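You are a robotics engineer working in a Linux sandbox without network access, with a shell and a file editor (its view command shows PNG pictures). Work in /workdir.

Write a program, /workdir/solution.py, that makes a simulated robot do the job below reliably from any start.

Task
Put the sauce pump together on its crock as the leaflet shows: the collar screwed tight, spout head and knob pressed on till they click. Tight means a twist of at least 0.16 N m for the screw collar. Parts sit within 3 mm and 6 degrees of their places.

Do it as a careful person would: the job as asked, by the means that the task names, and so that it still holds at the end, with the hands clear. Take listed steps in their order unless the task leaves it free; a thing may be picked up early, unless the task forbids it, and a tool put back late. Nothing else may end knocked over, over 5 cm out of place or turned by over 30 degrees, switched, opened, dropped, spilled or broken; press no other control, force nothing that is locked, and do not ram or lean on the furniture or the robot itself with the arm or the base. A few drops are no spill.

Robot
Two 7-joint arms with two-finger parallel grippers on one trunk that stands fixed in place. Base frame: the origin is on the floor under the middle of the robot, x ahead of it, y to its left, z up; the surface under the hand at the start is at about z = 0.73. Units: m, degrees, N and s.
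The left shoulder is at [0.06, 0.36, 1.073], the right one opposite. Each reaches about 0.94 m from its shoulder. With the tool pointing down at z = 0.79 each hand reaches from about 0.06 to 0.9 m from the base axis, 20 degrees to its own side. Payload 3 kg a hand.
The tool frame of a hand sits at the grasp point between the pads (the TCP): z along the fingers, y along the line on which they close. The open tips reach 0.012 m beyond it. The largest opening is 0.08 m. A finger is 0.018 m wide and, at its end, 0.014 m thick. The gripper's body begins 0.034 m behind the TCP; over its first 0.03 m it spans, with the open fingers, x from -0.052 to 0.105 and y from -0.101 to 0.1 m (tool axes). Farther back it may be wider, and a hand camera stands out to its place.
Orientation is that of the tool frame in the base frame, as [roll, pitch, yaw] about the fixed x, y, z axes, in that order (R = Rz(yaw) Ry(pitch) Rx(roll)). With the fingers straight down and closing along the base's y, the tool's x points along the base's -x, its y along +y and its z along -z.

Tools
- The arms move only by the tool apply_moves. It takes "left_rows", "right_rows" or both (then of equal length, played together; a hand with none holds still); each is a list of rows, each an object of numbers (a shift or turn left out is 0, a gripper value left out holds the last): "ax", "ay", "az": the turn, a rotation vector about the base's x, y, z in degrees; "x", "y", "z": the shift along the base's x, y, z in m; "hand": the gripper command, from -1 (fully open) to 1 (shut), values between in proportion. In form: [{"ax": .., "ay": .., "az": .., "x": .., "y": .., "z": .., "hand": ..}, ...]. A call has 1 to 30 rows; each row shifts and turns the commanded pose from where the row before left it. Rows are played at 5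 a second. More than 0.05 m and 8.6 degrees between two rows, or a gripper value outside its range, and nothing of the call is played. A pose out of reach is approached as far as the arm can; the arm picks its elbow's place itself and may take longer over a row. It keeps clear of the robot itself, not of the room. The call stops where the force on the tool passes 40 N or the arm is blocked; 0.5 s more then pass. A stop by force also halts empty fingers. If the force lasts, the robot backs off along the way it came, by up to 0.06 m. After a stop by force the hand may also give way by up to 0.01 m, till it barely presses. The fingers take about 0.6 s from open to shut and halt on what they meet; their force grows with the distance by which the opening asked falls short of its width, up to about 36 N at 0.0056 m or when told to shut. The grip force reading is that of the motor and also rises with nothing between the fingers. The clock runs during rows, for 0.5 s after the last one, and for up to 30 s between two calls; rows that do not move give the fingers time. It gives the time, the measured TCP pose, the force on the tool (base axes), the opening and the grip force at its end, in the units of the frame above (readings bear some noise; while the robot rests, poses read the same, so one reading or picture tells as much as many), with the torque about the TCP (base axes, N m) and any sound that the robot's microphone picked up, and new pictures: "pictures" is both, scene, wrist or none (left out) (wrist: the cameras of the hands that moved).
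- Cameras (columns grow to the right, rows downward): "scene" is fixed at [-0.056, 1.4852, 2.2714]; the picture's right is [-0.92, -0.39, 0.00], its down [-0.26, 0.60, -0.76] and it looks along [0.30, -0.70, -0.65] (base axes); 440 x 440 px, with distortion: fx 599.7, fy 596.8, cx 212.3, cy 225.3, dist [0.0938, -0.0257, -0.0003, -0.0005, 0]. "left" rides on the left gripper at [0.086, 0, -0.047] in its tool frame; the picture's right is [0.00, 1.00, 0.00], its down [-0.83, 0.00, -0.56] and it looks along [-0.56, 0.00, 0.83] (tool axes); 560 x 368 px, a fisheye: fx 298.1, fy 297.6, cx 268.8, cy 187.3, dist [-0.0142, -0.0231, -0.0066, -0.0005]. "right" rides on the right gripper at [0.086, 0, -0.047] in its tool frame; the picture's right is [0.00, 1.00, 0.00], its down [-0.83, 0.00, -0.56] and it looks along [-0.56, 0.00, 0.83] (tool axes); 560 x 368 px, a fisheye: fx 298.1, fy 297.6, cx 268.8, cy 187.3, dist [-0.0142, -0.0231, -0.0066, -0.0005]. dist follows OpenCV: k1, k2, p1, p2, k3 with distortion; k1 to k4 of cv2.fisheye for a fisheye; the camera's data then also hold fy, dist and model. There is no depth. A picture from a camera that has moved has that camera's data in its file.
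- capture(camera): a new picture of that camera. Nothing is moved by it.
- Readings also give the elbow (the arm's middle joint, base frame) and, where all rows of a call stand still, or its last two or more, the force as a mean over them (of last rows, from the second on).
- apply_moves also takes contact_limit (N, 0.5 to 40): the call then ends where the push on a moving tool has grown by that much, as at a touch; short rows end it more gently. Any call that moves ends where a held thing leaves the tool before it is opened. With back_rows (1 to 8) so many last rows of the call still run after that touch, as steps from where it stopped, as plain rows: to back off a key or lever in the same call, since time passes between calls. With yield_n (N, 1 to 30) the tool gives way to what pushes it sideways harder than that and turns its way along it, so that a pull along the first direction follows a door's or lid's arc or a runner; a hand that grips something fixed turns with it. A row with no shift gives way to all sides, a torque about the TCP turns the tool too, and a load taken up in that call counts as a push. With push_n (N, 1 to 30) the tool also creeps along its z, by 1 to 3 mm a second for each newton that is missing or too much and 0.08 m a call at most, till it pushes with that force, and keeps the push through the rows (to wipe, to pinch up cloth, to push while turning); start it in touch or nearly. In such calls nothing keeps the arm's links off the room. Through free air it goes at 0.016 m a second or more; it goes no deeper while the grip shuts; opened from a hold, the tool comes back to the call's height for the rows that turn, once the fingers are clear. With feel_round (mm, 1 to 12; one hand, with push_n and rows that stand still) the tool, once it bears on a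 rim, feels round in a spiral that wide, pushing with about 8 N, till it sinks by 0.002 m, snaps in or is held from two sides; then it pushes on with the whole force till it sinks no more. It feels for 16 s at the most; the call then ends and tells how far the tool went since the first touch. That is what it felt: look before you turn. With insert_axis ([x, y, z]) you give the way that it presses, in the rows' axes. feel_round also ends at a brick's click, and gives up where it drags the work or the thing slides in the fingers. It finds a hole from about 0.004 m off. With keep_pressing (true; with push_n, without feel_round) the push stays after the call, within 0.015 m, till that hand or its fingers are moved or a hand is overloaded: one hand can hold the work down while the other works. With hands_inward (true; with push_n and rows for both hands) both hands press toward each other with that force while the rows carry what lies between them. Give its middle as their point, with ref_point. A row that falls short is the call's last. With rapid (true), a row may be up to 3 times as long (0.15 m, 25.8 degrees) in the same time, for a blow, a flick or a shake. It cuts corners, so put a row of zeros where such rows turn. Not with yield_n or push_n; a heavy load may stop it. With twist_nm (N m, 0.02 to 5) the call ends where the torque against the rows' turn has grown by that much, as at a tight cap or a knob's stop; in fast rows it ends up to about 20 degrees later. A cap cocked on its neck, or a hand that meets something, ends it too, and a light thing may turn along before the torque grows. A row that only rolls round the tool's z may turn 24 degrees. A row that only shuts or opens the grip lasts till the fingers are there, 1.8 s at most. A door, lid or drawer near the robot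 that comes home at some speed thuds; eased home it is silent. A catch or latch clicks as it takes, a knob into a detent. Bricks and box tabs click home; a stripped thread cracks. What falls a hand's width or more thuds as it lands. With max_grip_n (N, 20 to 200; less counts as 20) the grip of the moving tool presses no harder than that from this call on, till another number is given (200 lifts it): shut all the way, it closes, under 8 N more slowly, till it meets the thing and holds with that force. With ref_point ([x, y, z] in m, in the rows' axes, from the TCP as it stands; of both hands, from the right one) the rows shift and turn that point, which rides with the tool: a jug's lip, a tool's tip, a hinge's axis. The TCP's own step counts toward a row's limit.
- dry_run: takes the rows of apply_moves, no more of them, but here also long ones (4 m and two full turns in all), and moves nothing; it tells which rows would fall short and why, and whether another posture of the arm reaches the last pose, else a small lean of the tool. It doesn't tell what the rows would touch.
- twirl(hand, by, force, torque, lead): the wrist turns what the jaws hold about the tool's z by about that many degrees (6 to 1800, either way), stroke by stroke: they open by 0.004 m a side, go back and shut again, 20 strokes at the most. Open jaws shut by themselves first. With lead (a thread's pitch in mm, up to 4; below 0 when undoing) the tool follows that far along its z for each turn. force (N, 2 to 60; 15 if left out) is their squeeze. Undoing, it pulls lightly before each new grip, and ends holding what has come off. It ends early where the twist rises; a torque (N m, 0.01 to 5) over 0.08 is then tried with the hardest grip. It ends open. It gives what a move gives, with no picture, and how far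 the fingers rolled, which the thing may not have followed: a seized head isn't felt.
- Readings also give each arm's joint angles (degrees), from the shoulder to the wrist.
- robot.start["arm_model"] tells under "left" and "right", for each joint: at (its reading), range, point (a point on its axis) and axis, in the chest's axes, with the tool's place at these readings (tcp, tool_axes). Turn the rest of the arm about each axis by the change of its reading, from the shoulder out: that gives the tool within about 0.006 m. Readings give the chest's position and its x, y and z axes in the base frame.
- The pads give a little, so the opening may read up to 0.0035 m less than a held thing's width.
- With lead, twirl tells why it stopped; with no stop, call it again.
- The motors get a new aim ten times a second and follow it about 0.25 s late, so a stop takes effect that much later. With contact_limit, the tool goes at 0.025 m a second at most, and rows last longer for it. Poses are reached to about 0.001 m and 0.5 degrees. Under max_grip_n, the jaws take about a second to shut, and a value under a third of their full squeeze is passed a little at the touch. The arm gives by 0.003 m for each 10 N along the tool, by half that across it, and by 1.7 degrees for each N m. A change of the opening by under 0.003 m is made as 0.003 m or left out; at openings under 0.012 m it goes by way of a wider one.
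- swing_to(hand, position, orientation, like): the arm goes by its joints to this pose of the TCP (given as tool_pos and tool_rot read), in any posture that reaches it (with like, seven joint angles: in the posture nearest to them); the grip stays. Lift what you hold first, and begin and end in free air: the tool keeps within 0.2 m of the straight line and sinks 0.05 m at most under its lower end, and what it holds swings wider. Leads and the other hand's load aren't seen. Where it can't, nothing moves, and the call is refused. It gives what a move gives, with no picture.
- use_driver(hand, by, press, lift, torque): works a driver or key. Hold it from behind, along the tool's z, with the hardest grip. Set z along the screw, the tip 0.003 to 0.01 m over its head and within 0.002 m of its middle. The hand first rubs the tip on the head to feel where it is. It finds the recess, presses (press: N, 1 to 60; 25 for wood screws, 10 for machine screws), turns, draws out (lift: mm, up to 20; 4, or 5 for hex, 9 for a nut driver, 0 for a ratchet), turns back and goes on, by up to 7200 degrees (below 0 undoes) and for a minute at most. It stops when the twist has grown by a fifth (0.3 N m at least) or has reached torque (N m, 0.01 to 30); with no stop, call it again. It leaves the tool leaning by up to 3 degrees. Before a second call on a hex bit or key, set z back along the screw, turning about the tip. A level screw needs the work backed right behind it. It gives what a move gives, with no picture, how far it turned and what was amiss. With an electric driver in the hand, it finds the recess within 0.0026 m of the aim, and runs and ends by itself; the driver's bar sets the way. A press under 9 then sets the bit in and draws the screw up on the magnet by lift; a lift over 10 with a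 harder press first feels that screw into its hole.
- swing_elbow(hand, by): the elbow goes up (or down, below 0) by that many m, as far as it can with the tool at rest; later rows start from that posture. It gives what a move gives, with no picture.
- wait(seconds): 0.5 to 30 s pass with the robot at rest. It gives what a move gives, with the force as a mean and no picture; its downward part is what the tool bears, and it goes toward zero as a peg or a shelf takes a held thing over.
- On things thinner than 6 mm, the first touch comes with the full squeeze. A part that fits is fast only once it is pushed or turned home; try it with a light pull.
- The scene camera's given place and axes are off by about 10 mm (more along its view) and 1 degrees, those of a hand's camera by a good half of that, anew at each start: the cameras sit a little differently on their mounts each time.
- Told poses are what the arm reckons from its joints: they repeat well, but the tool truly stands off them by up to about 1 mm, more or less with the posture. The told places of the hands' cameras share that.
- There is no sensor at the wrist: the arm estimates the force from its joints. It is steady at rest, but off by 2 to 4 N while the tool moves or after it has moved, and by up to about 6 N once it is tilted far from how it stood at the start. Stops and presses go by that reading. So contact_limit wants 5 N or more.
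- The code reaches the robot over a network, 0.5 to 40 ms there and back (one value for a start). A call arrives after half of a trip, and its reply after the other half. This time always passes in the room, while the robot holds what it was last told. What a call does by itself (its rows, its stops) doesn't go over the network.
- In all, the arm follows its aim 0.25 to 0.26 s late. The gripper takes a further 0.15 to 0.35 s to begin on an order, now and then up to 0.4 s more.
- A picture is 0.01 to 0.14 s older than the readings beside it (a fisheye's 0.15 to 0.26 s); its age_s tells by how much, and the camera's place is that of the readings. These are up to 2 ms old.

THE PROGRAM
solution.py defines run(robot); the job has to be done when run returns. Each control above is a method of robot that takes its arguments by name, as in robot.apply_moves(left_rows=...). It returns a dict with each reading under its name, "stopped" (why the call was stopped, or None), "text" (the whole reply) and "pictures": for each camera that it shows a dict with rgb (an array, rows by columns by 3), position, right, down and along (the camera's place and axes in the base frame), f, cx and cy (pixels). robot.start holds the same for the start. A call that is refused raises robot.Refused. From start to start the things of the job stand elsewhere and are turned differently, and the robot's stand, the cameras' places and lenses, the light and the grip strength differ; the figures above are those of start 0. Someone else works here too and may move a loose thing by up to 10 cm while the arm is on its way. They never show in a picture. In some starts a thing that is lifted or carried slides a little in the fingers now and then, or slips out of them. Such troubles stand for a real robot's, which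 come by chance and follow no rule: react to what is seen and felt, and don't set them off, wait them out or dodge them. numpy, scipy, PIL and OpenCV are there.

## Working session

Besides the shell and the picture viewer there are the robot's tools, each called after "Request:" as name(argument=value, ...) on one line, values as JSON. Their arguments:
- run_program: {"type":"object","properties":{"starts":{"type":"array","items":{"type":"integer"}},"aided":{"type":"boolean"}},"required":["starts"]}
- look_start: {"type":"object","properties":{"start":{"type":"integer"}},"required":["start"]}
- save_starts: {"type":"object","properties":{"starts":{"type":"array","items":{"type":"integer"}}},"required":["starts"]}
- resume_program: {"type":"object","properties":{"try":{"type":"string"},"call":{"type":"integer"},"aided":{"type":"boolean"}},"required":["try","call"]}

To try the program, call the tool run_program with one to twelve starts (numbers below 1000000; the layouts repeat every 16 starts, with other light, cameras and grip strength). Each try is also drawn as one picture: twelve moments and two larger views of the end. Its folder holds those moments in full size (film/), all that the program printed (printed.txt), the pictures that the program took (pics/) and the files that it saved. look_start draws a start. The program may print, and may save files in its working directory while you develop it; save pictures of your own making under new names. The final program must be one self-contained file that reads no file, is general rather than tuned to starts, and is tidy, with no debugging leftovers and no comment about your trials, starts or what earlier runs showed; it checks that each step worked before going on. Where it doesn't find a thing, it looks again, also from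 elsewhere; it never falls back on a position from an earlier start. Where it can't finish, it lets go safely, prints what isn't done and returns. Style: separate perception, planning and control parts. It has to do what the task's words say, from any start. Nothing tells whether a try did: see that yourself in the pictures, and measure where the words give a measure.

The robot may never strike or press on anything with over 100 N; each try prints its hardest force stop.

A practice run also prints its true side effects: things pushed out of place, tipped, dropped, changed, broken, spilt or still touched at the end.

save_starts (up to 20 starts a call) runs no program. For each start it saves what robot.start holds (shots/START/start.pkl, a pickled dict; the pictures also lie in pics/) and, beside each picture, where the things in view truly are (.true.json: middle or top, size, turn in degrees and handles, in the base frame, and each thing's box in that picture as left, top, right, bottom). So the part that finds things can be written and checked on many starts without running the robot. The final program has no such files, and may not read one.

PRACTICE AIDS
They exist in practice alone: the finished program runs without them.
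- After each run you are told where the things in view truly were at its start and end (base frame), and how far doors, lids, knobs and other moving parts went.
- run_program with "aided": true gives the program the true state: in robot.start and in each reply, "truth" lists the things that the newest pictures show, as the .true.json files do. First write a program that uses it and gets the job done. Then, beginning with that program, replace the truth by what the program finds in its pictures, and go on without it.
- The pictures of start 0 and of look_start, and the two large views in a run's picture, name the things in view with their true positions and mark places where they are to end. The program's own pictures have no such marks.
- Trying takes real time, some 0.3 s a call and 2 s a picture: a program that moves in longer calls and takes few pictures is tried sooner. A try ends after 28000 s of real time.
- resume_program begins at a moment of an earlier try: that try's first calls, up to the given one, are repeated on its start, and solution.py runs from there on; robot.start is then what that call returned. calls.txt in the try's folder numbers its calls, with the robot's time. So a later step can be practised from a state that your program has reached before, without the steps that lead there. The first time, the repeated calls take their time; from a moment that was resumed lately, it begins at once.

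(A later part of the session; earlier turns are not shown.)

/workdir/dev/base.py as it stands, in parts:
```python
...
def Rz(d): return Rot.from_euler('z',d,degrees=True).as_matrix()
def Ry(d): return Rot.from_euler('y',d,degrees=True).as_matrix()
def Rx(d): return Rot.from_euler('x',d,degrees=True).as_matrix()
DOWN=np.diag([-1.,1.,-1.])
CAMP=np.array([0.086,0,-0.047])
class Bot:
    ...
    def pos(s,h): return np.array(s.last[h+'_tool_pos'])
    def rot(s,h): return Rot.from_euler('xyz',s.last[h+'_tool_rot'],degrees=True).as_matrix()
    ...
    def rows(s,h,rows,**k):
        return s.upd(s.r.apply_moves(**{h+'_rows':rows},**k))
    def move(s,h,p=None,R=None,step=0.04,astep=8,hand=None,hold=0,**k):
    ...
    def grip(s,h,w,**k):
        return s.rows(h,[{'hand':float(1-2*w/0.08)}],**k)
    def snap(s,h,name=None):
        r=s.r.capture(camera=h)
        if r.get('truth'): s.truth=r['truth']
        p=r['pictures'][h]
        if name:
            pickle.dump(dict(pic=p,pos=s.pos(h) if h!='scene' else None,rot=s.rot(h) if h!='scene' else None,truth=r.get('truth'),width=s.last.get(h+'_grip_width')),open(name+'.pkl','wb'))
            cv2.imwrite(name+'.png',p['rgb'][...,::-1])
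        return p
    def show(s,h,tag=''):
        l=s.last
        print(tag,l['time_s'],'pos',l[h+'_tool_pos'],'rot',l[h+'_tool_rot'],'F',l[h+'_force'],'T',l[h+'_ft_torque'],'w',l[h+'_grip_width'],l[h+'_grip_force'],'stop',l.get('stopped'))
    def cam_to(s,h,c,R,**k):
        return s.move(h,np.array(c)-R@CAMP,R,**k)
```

View /workdir/view/a.png

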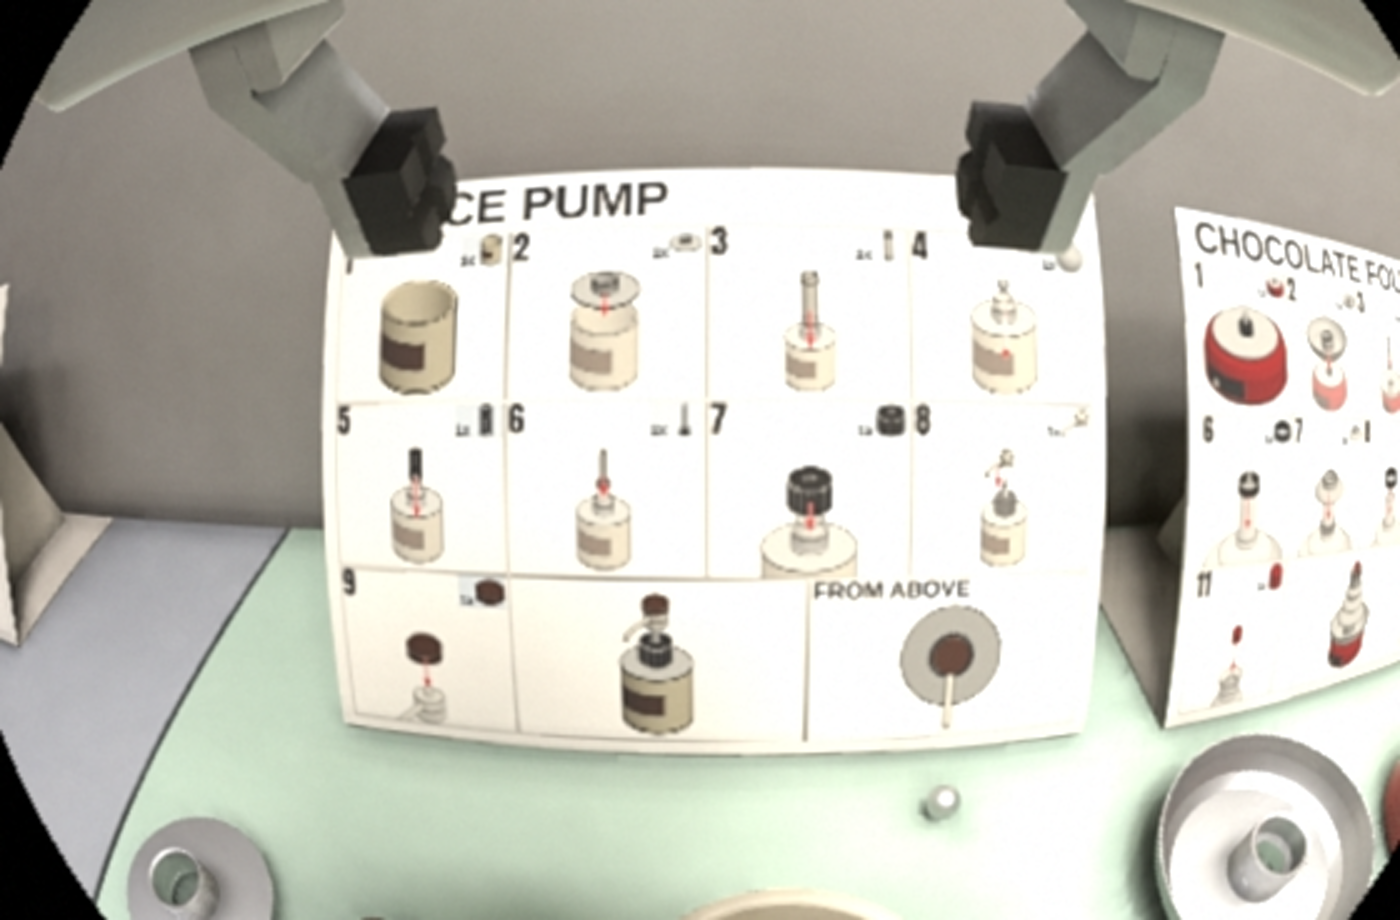

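View /workdir/view/b.png

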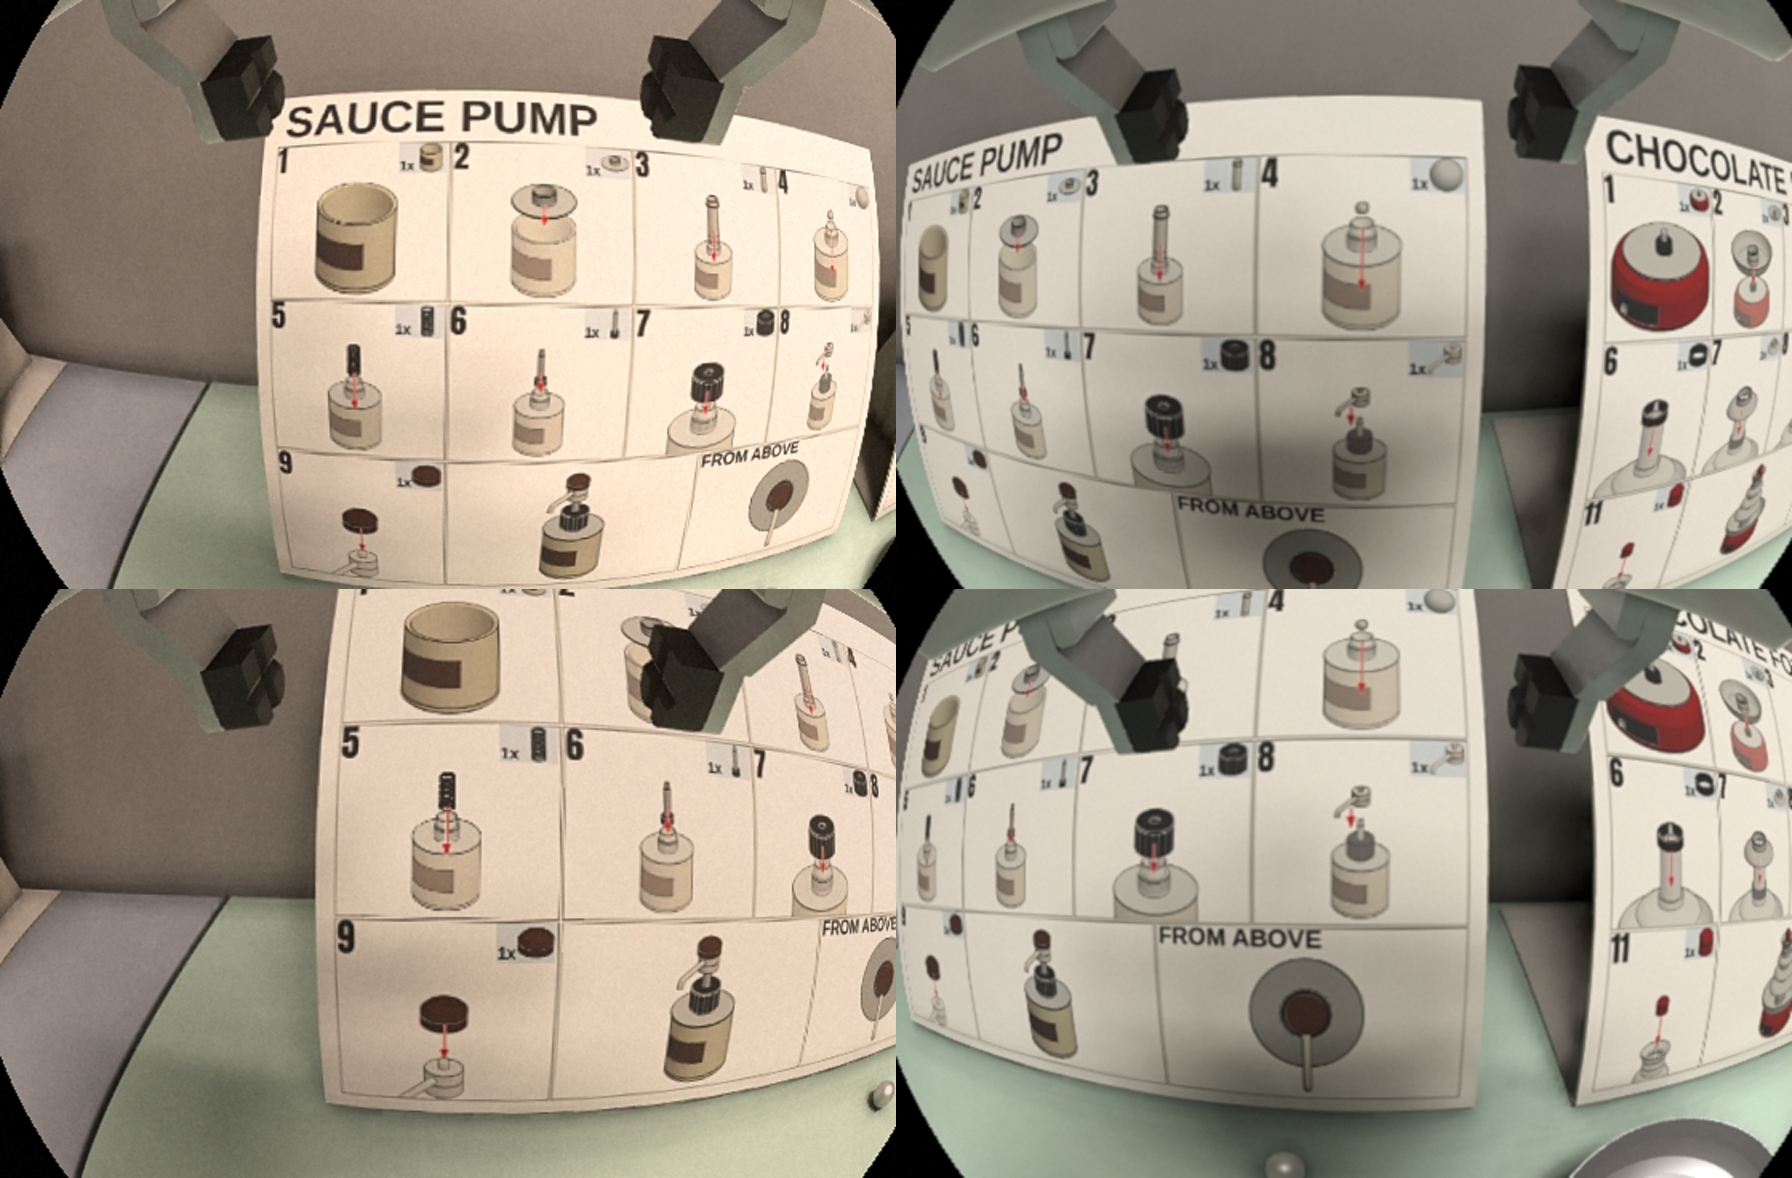

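View /workdir/runs/002_start0/film.png

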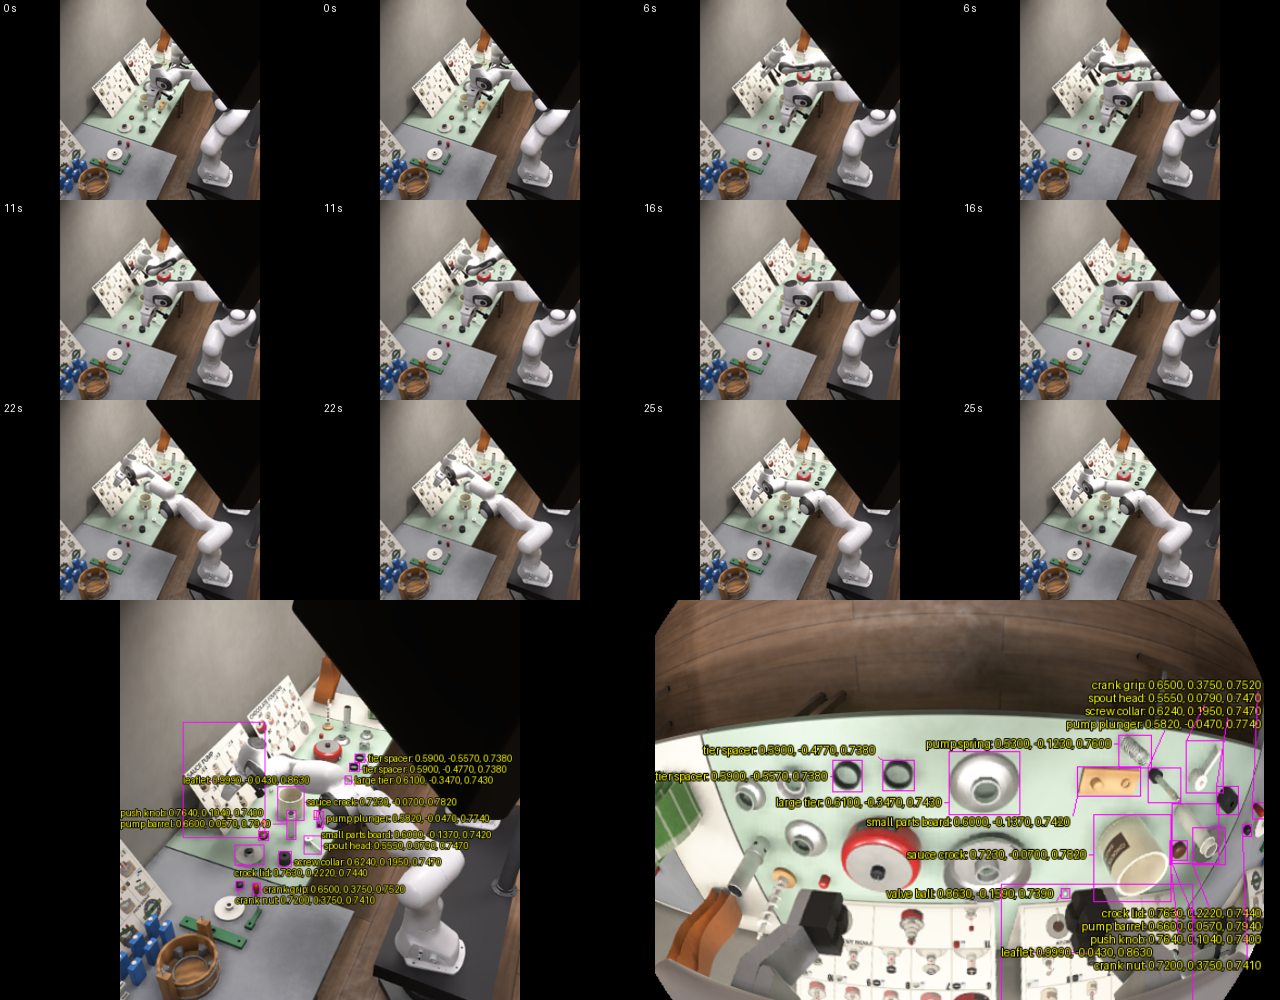

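```bash
cd /workdir; cat > dev/e2.py <<'E'
def look_at(b,h,target,dist,elev,az,name):
    # camera looks at target from elevation elev; az = heading of the view
    R=Rz(az)@Ry(-(56-elev))@DOWN
    along=R@np.array([-0.563,0,0.8264])
    dn=R@np.array([-0.8264,0,-0.563])
    v=along*np.cos(0.1)-dn*np.sin(0.1)
    c=np.array(target)-dist*v
    b.cam_to(h,c,R,hold=2); b.show(h,name); b.snap(h,name)
def run(robot):
    b=Bot(robot)
    T={t['name']:np.array(t['centre']) for t in b.truth}
    b.move('right',[0.40,-0.45,1.1])
    h='left'
    def up():
        p=b.pos(h); b.move(h,[p[0],p[1],0.98]); 
    def visit(name,views,dz=0):
        for i,(dist,elev,az) in enumerate(views):
            t=T[name]+[0,0,dz]
            R=Rz(az)@Ry(-(56-elev))@DOWN
            up()
            along=R@np.array([-0.563,0,0.8264]); c=t-dist*along-R@CAMP
            b.move(h,[c[0],c[1],0.98],R)
            look_at(b,h,t,dist,elev,az,name.split()[-1]+str(i))
    visit('screw collar',[(0.13,56,0),(0.13,80,0),(0.15,40,0)])
    visit('crock lid',[(0.14,56,0),(0.14,80,0),(0.17,35,0)])
    visit('push knob',[(0.13,56,-70),(0.14,40,-90)])
    visit('spout head',[(0.13,56,0),(0.13,80,0),(0.15,40,-90)])
    visit('pump barrel',[(0.12,56,0),(0.12,85,0),(0.15,30,0)],dz=0.06)
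    visit('sauce crock',[(0.16,56,0),(0.15,85,0)],dz=0.04)
    up(); b.move('left',[0.40,0.45,1.1],DOWN)
    h='right'
    visit('pump plunger',[(0.14,56,0),(0.16,35,90)],dz=0.02)
    visit('pump spring',[(0.13,56,0),(0.13,80,0),(0.15,35,0)])
    visit('valve ball',[(0.15,56,0)])
    visit('small parts board',[(0.15,56,0)])
    up()
E
cat dev/base.py dev/e2.py > solution.py
```

```text
(no output)
```

Request:
run_program(starts=[0], aided=true)

```text
start 0: the program ran to its end; ended at 126 s after 96 calls; force stops 0; side effects: none; picture: runs/003_start0/film.png
truly, at the start (base frame, m): sauce crock middle [0.723, -0.07, 0.782], turned -4.0 degrees; crock lid middle [0.763, 0.222, 0.744], turned 38.0 degrees; pump barrel middle [0.66, 0.057, 0.794], turned -87.0 degrees; valve ball middle [0.863, -0.159, 0.739], turned 121.0 degrees; pump spring middle [0.53, -0.123, 0.76], turned 54.0 degrees; pump plunger middle [0.582, -0.047, 0.774], turned 165.0 degrees; screw collar middle [0.624, 0.195, 0.747], turned -126.0 degrees; spout head middle [0.555, 0.079, 0.747], turned -118.0 degrees; push knob middle [0.764, 0.104, 0.74], turned -103.0 degrees; large tier middle [0.61, -0.347, 0.743], turned -90.0 degrees; small parts board middle [0.6, -0.137, 0.742], turned -90.0 degrees; tier spacer middle [0.59, -0.477, 0.738], turned -90.0 degrees; fountain basin middle [0.78, -0.332, 0.745], turned -90.0 degrees; crank grip middle [0.65, 0.375, 0.752], turned -90.0 degrees; tier spacer middle [0.59, -0.557, 0.738], turned -90.0 degrees; fountain base middle [0.74, -0.517, 0.772], turned -90.0 degrees
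truly, at the end (base frame, m): sauce crock middle [0.723, -0.07, 0.782], turned -4.0 degrees; crock lid middle [0.763, 0.222, 0.744], turned 38.0 degrees; pump barrel middle [0.599, 0.011, 0.748], turned -84.0 degrees; valve ball middle [0.863, -0.159, 0.739], turned 121.0 degrees; pump spring middle [0.53, -0.123, 0.76], turned 54.0 degrees; pump plunger middle [0.583, -0.048, 0.774], turned 165.0 degrees; screw collar middle [0.624, 0.195, 0.747], turned -126.0 degrees; spout head middle [0.552, 0.083, 0.747], turned -118.0 degrees; push knob middle [0.764, 0.104, 0.74], turned -103.0 degrees; small parts board middle [0.6, -0.137, 0.742], turned -90.0 degrees; large tier middle [0.61, -0.347, 0.743], turned -90.0 degrees; fountain basin middle [0.78, -0.332, 0.745], turned -90.0 degrees; churn crank middle [0.6, 0.485, 0.753], turned -90.0 degrees; tier spacer middle [0.59, -0.477, 0.738], turned -90.0 degrees; leaflet middle [0.999, -0.043, 0.863], turned -91.0 degrees; crank grip middle [0.65, 0.375, 0.752], turned -90.0 degrees
ne
lid1 26.6 pos [0.7909, 0.2218, 0.9685] rot [179.6, -14.5, -179.7] F [-0.3, -2.0, 1.8] T [0.33, -0.22, -0.11] w 0.0799 0.0 stop None
lid2 31.1 pos [0.731, 0.2215, 0.841] rot [179.9, 20.9, 179.9] F [0.4, 0.5, 2.3] T [0.13, 0.06, 0.0] w 0.0799 0.1 stop None
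knob0 37.2 pos [0.7724, 0.0817, 0.8072] rot [179.7, 0.0, 110.5] F [0.2, -1.0, 2.4] T [0.25, -0.05, -0.04] w 0.0799 0.0 stop None
knob1 42.1 pos [0.7645, 0.1061, 0.8181] rot [179.9, 16.1, 89.9] F [1.1, -0.8, 1.7] T [0.2, 0.01, -0.04] w 0.0799 0.1 stop None
head0 48.6 pos [0.5781, 0.0787, 0.8147] rot [-179.9, -0.1, -180.0] F [-0.6, -1.6, 2.9] T [0.26, -0.07, 0.01] w 0.0799 0.1 stop None
head1 53.3 pos [0.6038, 0.0794, 0.7979] rot [-180.0, -24.1, 179.8] F [0.8, -0.5, 2.3] T [0.03, -0.21, -0.02] w 0.0799 0.1 stop None
head2 59.8 pos [0.5553, 0.0885, 0.8317] rot [-179.9, 16.2, 90.3] F [1.4, -2.0, 3.6] T [0.35, 0.14, -0.01] w 0.0799 0.1 stop None
barrel0 65.4 pos [0.6892, 0.0576, 0.9123] rot [180.0, 0.1, 179.6] F [-0.5, -1.3, 2.1] T [0.18, -0.09, -0.06] w 0.0799 0.0 stop None
barrel1 69.0 pos [0.7014, 0.0582, 0.9499] rot [-179.8, -26.4, -180.0] F [1.3, -2.2, 1.9] T [0.19, -0.16, -0.19] w 0.0799 0.2 stop None
barrel2 73.4 pos [0.6364, 0.0572, 0.9366] rot [179.9, 25.9, 180.0] F [0.1, -0.5, 2.3] T [0.28, 0.05, 0.05] w 0.0799 0.1 stop None
crock0 77.4 pos [0.7324, -0.0706, 0.9158] rot [179.9, 0.3, 179.9] F [0.1, -1.0, 2.0] T [0.2, -0.11, 0.04] w 0.0799 0.2 stop None
crock1 79.9 pos [0.7318, -0.0694, 0.9788] rot [-179.9, -0.3, 179.9] F [-0.5, -0.5, 4.0] T [0.18, -0.15, 0.09] w 0.0799 0.1 stop None
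plunger0 90.7 pos [0.6014, -0.0475, 0.8695] rot [179.9, 0.2, 180.0] F [0.0, -0.6, 0.2] T [0.11, 0.13, -0.1] w 0.0799 0.1 stop None
plunger1 96.4 pos [0.5826, -0.0719, 0.8844] rot [-179.7, 20.9, -90.3] F [0.4, 1.0, 0.1] T [0.09, 0.11, -0.06] w 0.0799 0.1 stop None
spring0 102.3 pos [0.5538, -0.1228, 0.8268] rot [-179.9, -0.1, -179.9] F [-0.8, 0.3, 0.3] T [0.03, -0.01, 0.02] w 0.0799 0.0 stop None
spring1 106.9 pos [0.5797, -0.1229, 0.8117] rot [180.0, -24.0, 179.9] F [1.4, 0.2, 0.7] T [-0.01, 0.22, -0.04] w 0.0799 0.1 stop None
spring2 112.0 pos [0.5125, -0.123, 0.8441] rot [-179.8, 20.9, -179.8] F [-0.3, 1.1, -1.3] T [0.09, -0.25, -0.12] w 0.0799 0.0 stop None
ball0 117.1 pos [0.8413, -0.1575, 0.9584] rot [179.8, 1.5, 179.8] F [-0.3, 0.5, -0.7] T [0.11, -0.06, -0.02] w 0.0799 0.0 stop None
board0 124.0 pos [0.6138, -0.1372, 0.8265] rot [-179.9, -0.5, 179.9] F [-0.4, 0.4, 0.6] T [0.11, 0.04, -0.09] w 0.0799 0.0 stop None
```

```bash
cd /workdir; cat > dev/mont.py <<'E'
import cv2,numpy as np,sys,os
def mont(paths,out,cols=3,crop=None,scale=1.0,flip=True):
    ims=[]
    for p in paths:
        im=cv2.imread(p)
        if crop: im=im[crop[1]:crop[3],crop[0]:crop[2]]
        if flip: im=im[::-1,::-1]
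        im=cv2.resize(im,None,fx=scale,fy=scale,interpolation=cv2.INTER_CUBIC)
        cv2.putText(im,os.path.basename(p)[:-4],(5,18),0,0.6,(0,0,255),1)
        ims.append(im)
    H=max(i.shape[0] for i in ims);W=max(i.shape[1] for i in ims)
    ims=[cv2.copyMakeBorder(i,0,H-i.shape[0],0,W-i.shape[1],0) for i in ims]
    while len(ims)%cols: ims.append(np.zeros_like(ims[0]))
    cv2.imwrite(out,np.vstack([np.hstack(ims[i:i+cols]) for i in range(0,len(ims),cols)]))
E
python3 -c "
import sys; sys.path.insert(0,'dev')
from mont import *
d='runs/003_start0/'
mont([d+n+'.png' for n in 'collar0 collar1 collar2 lid0 lid1 lid2 knob0 knob1 ball0'.split()],'view/a.png',3,(120,20,420,290),2)
mont([d+n+'.png' for n in 'head0 head1 head2 plunger0 plunger1 spring0 spring1 spring2 crock0'.split()],'view/b.png',3,(120,0,420,290),2)
mont([d+n+'.png' for n in 'barrel0 barrel1 barrel2 crock1'.split()],'view/c.png',2,None,1.5)
"; cat runs/003_start0/printed.txt | head -8
```

```text
collar0 8.1 pos [0.6477, 0.194, 0.8146] rot [-180.0, 0.0, -180.0] F [-0.1, -0.3, 1.0] T [0.09, -0.06, -0.05] w 0.0799 0.1 stop None
collar1 13.1 pos [0.6732, 0.1954, 0.7982] rot [179.8, -24.2, 179.9] F [0.1, -0.7, 1.3] T [0.08, -0.08, -0.07] w 0.0799 0.0 stop None
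collar2 18.2 pos [0.6151, 0.1956, 0.8326] rot [-179.9, 16.2, 179.8] F [-1.8, -0.3, 1.9] T [0.12, -0.2, -0.03] w 0.0799 0.0 stop None
lid0 22.9 pos [0.7814, 0.222, 0.8195] rot [179.9, 0.1, 180.0] F [0.2, -1.5, 1.3] T [0.29, 0.01, -0.04] w 0.0799 0.0 stop None
lid1 26.6 pos [0.7909, 0.2218, 0.9685] rot [179.6, -14.5, -179.7] F [-0.3, -2.0, 1.8] T [0.33, -0.22, -0.11] w 0.0799 0.0 stop None
lid2 31.1 pos [0.731, 0.2215, 0.841] rot [179.9, 20.9, 179.9] F [0.4, 0.5, 2.3] T [0.13, 0.06, 0.0] w 0.0799 0.1 stop None
knob0 37.2 pos [0.7724, 0.0817, 0.8072] rot [179.7, 0.0, 110.5] F [0.2, -1.0, 2.4] T [0.25, -0.05, -0.04] w 0.0799 0.0 stop None
knob1 42.1 pos [0.7645, 0.1061, 0.8181] rot [179.9, 16.1, 89.9] F [1.1, -0.8, 1.7] T [0.2, 0.01, -0.04] w 0.0799 0.1 stop None
```

View /workdir/view/a.png

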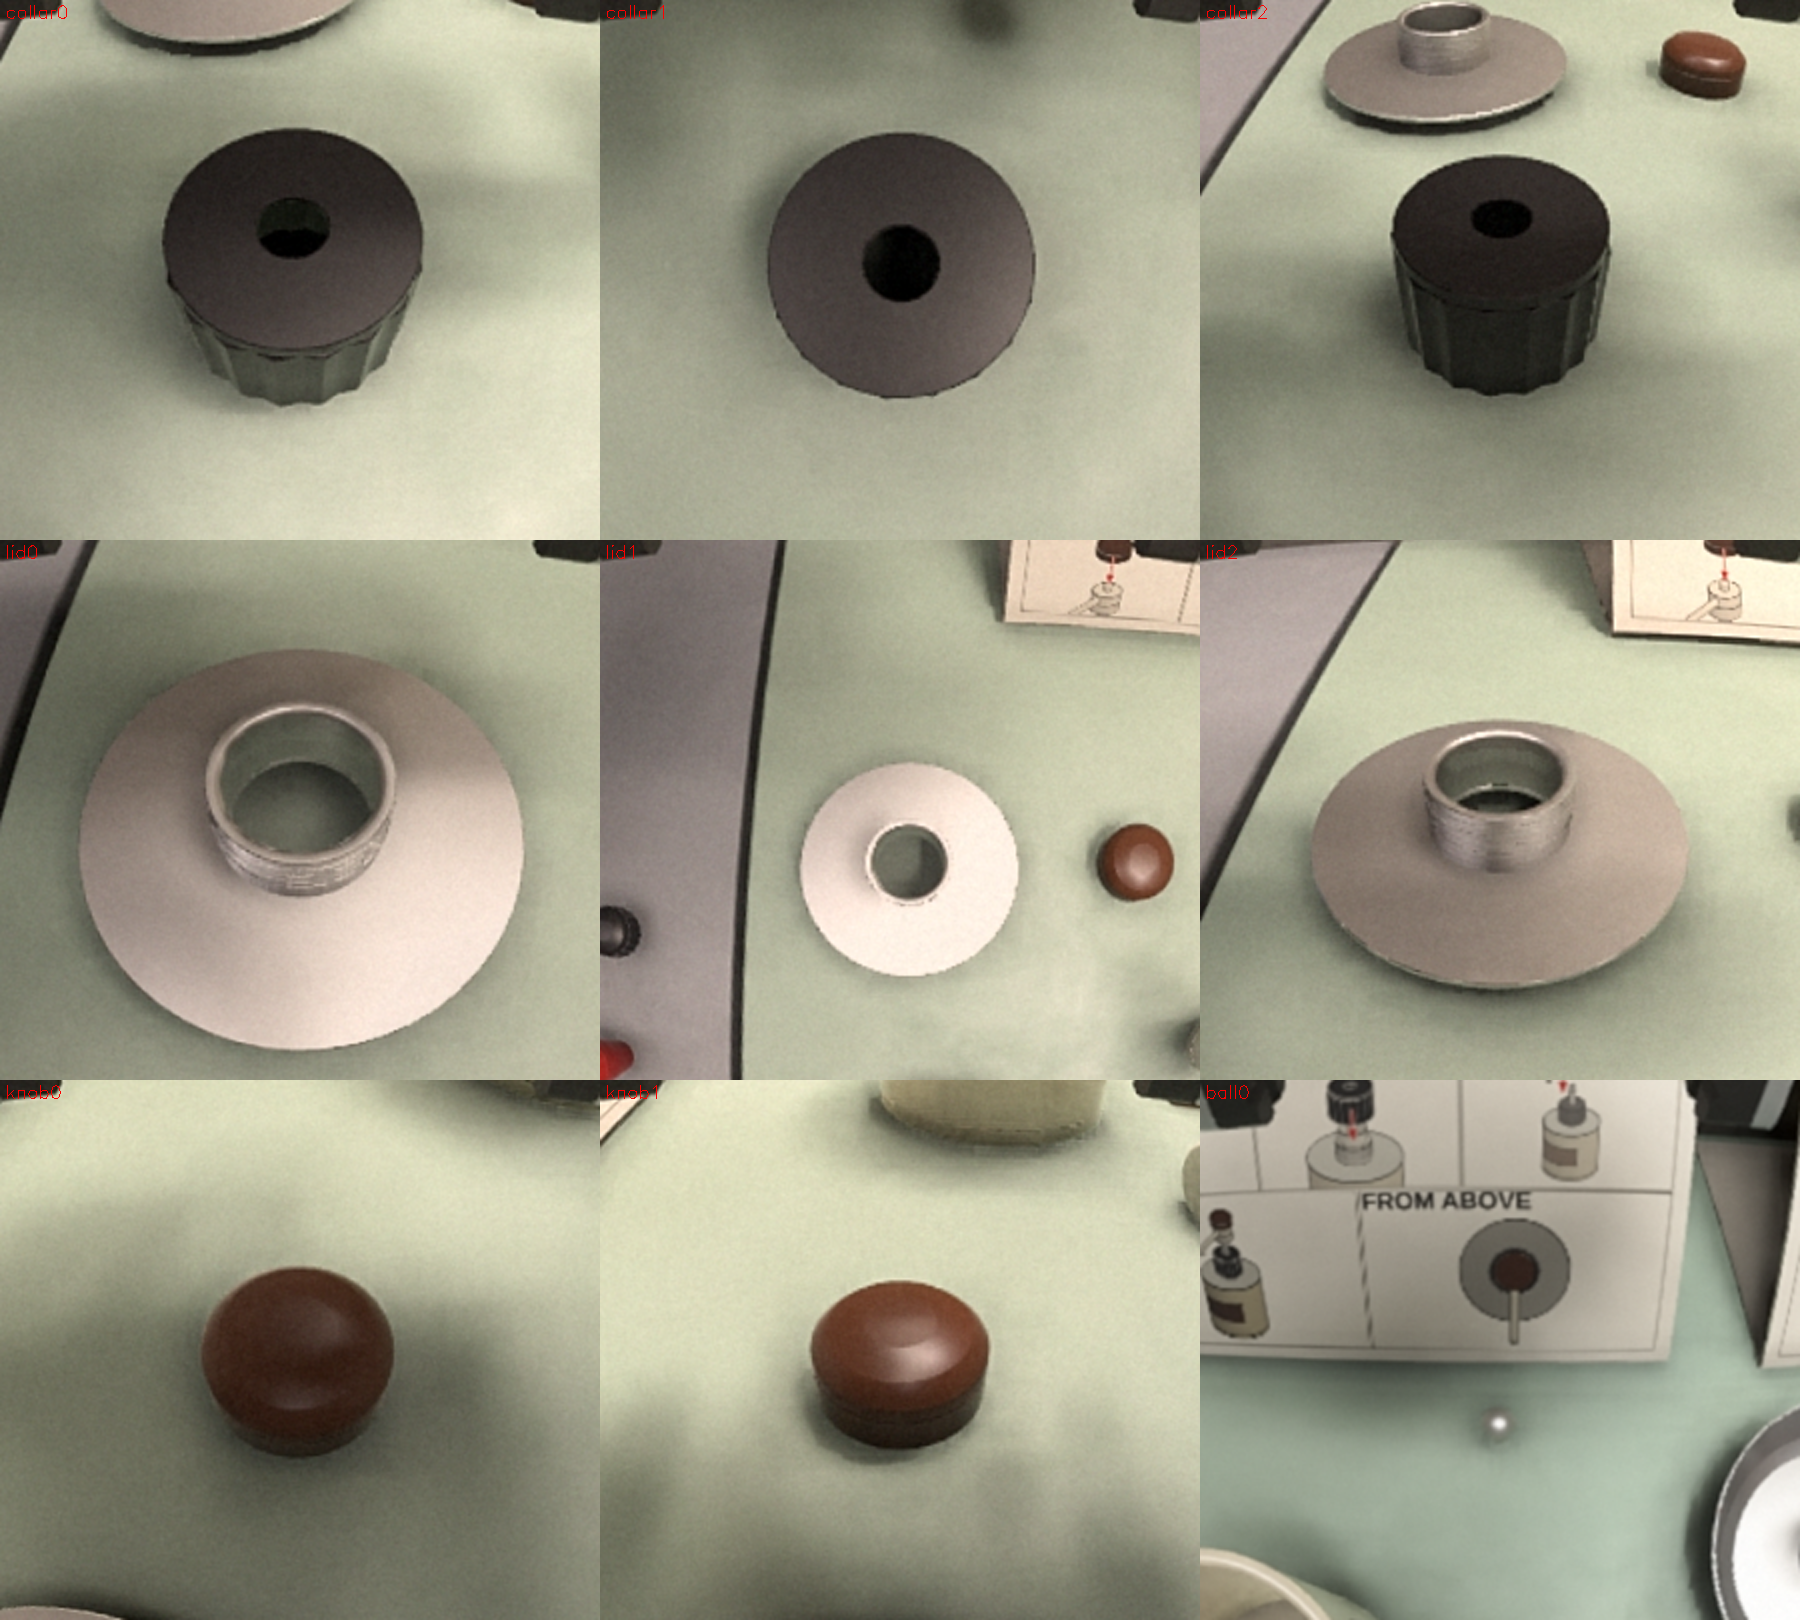

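View /workdir/view/b.png

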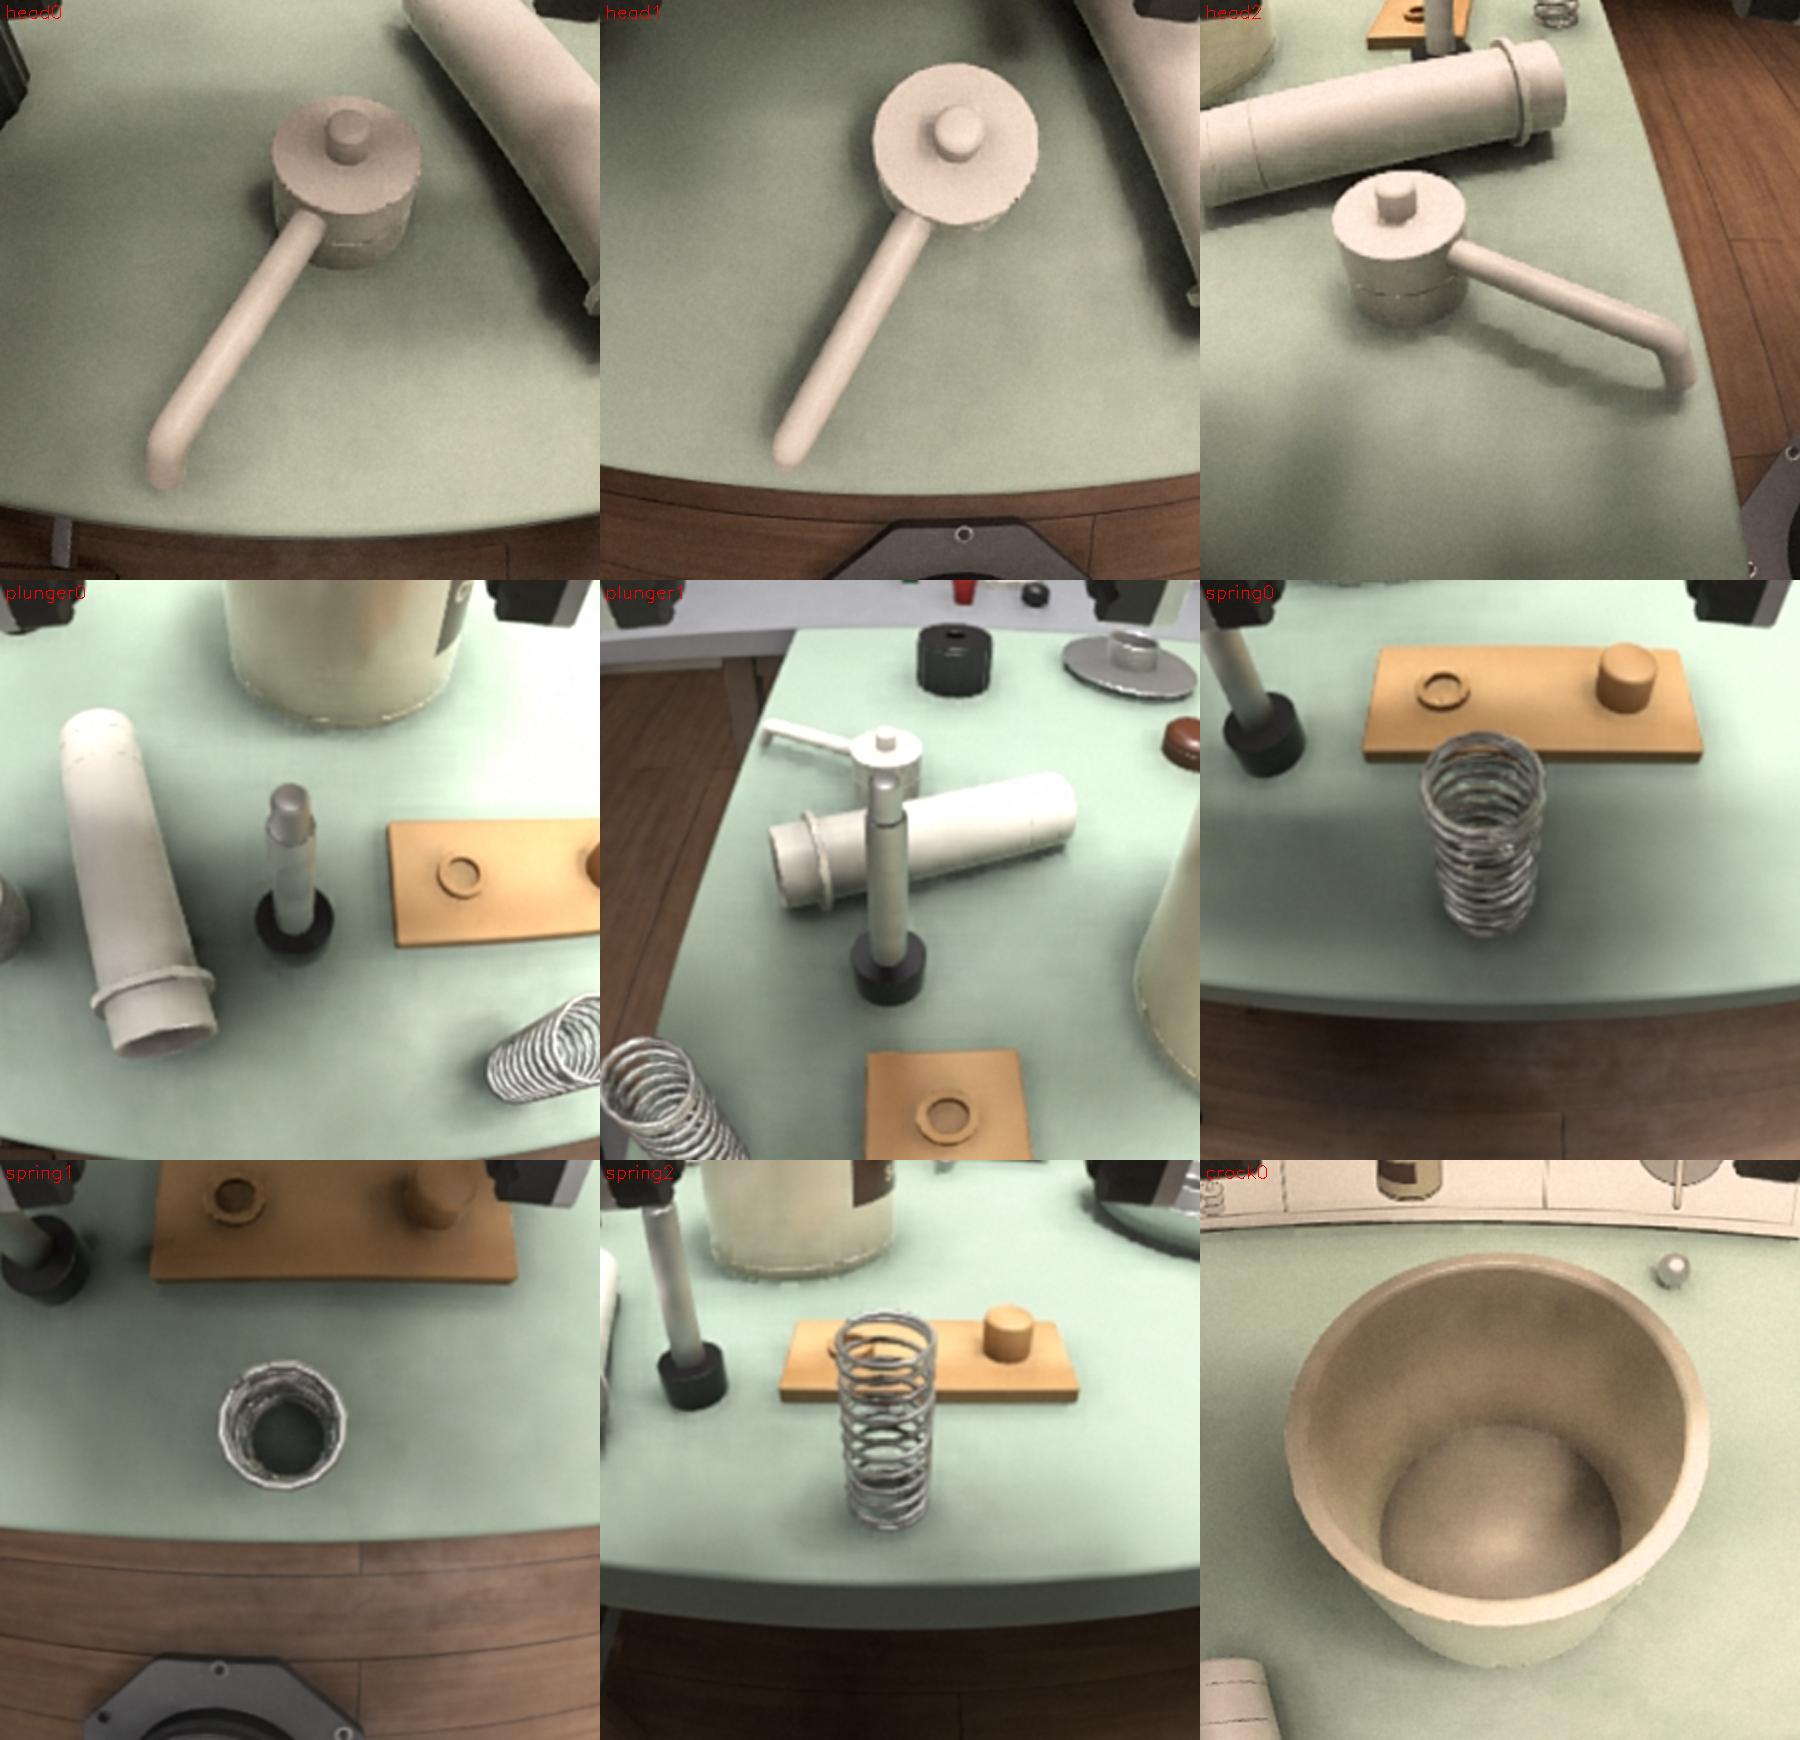

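View /workdir/view/c.png

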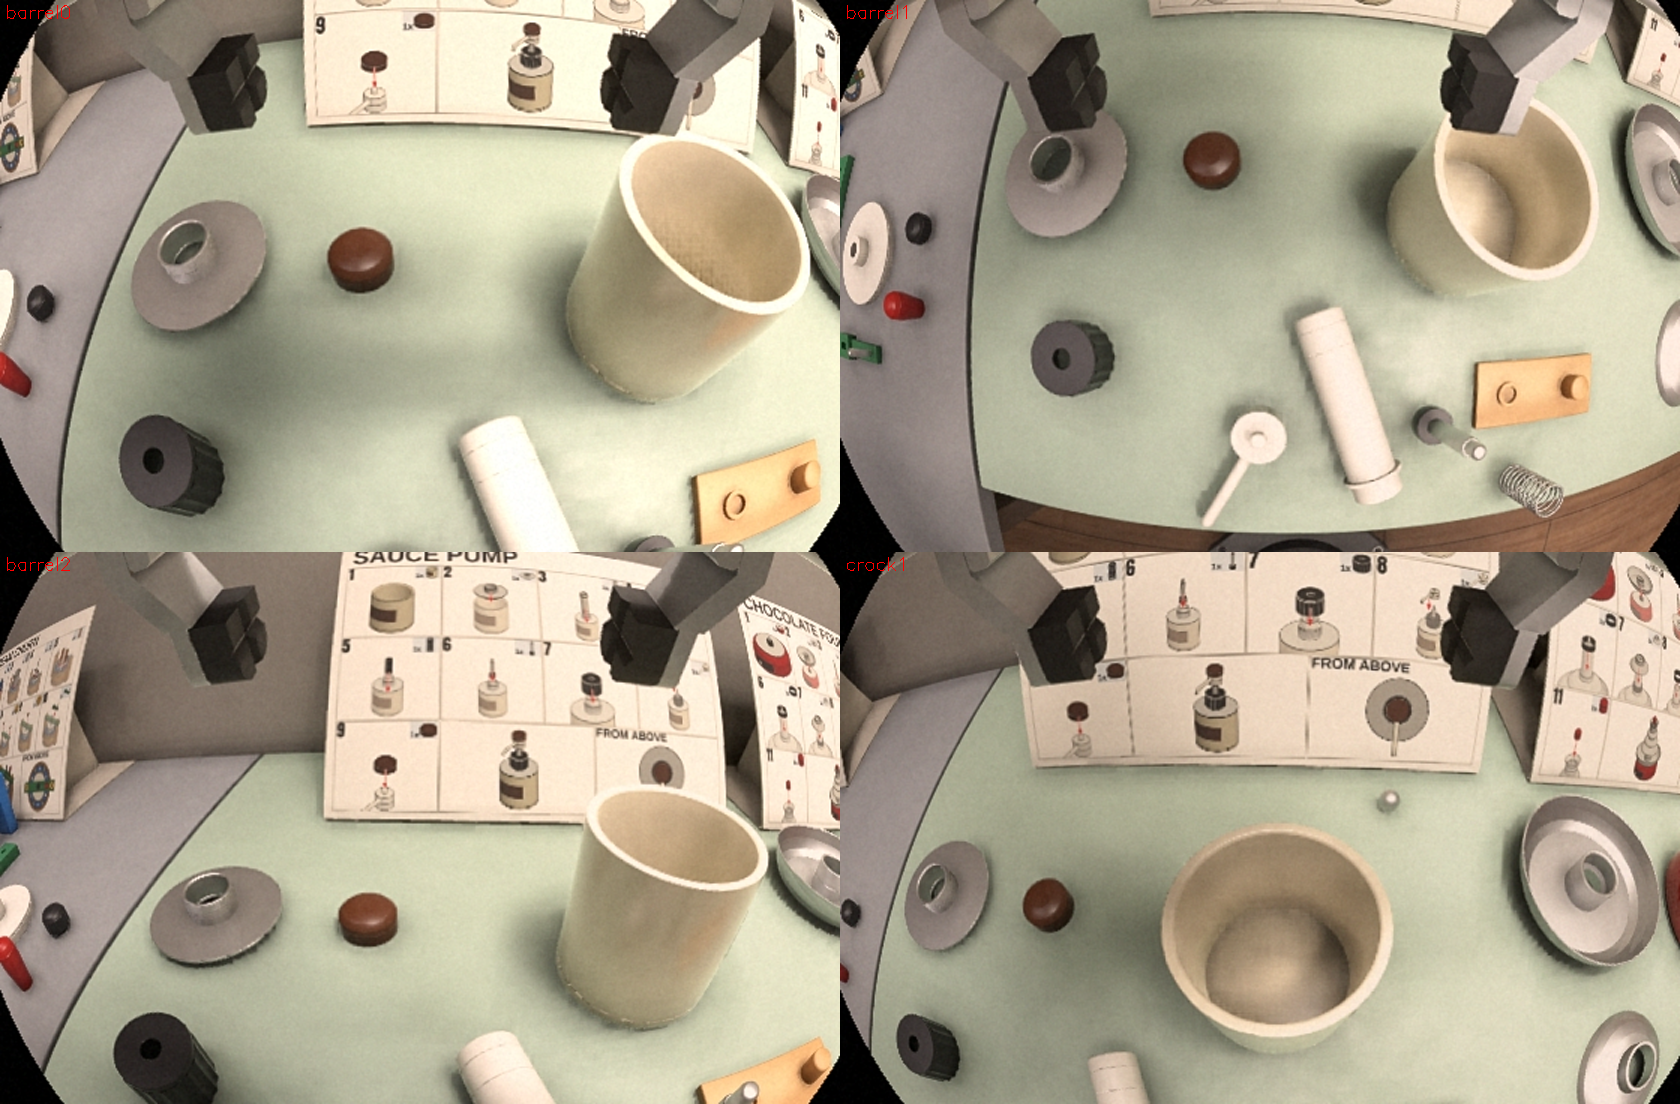

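```bash
cd /workdir; cat > dev/e3.py <<'E'
def run(robot):
    b=Bot(robot)
    b.move('left',[0.50,0.12,1.10],DOWN,hold=2)
    # right camera looks horizontally at the left hand
    R=Rz(90)@Ry(-56)@DOWN
    b.cam_to('right',[0.50,-0.22,1.16],R,hold=2); b.show('right')
    for k,yaw in enumerate((0,45,90,-45,-90)):
        b.move('left',[0.50,0.10,1.10],Rz(yaw)@DOWN,hold=2); b.show('left')
        b.snap('right',f'hand{k}'); pickle.dump((b.pos('left'),b.rot('left')),open(f'hand{k}_other.pk','wb'))
    b.move('left',[0.50,0.10,1.10],Rz(90)@Rx(0)@Ry(0)@DOWN,hold=2)
    b.move('left',[0.50,0.05,1.16],Rx(-80)@DOWN,hold=2); b.show('left'); b.snap('right','hand5'); pickle.dump((b.pos('left'),b.rot('left')),open(f'hand5_other.pk','wb'))
    b.move('left',[0.50,0.2,1.10],DOWN,hold=2)
    b.move('right',[0.50,-0.3,1.1],DOWN)
    b.move('left',[0.62,0.3,0.9],DOWN,hold=2)
    for k,w in enumerate((0.08,0.06,0.04,0.02,0.0)):
        r=b.grip('left',w); b.show('left'); b.rows('left',[{'x':0}]*2); b.snap('left',f'own{k}')
    r=robot.dry_run(left_rows=[{'x':0.1,'y':-0.1},{'x':0.3},{'z':0.1}])
    print({k:v for k,v in r.items() if k not in('pictures','truth')})
    r=robot.dry_run(left_rows=[{'x':0.05,'y':-0.1},{'az':100}])
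    print({k:v for k,v in r.items() if k not in('pictures','truth')})
    r=b.move('left',[0.9,0.1,1.0]); print({k:v for k,v in r.items() if k not in('pictures','truth')})
    for i in range(3):
        b.rows('left',[{'x':0}]*2); b.show('left')
    r=b.move('left',[0.6,0.3,1.0]); b.show('left')
    for i in range(3):
        b.rows('left',[{'x':0}]*2); b.show('left')
    for i in range(5):
        b.rows('left',[{'x':0.0003}]); b.show('left')
    for i in range(5):
        b.rows('left',[{'z':-0.0003}]); b.show('left')
    for i in range(4):
        b.move('left',[0.65,0.25,0.95],DOWN); b.show('left')
E
cat dev/base.py dev/e3.py > solution.py
```

```text
(no output)
```

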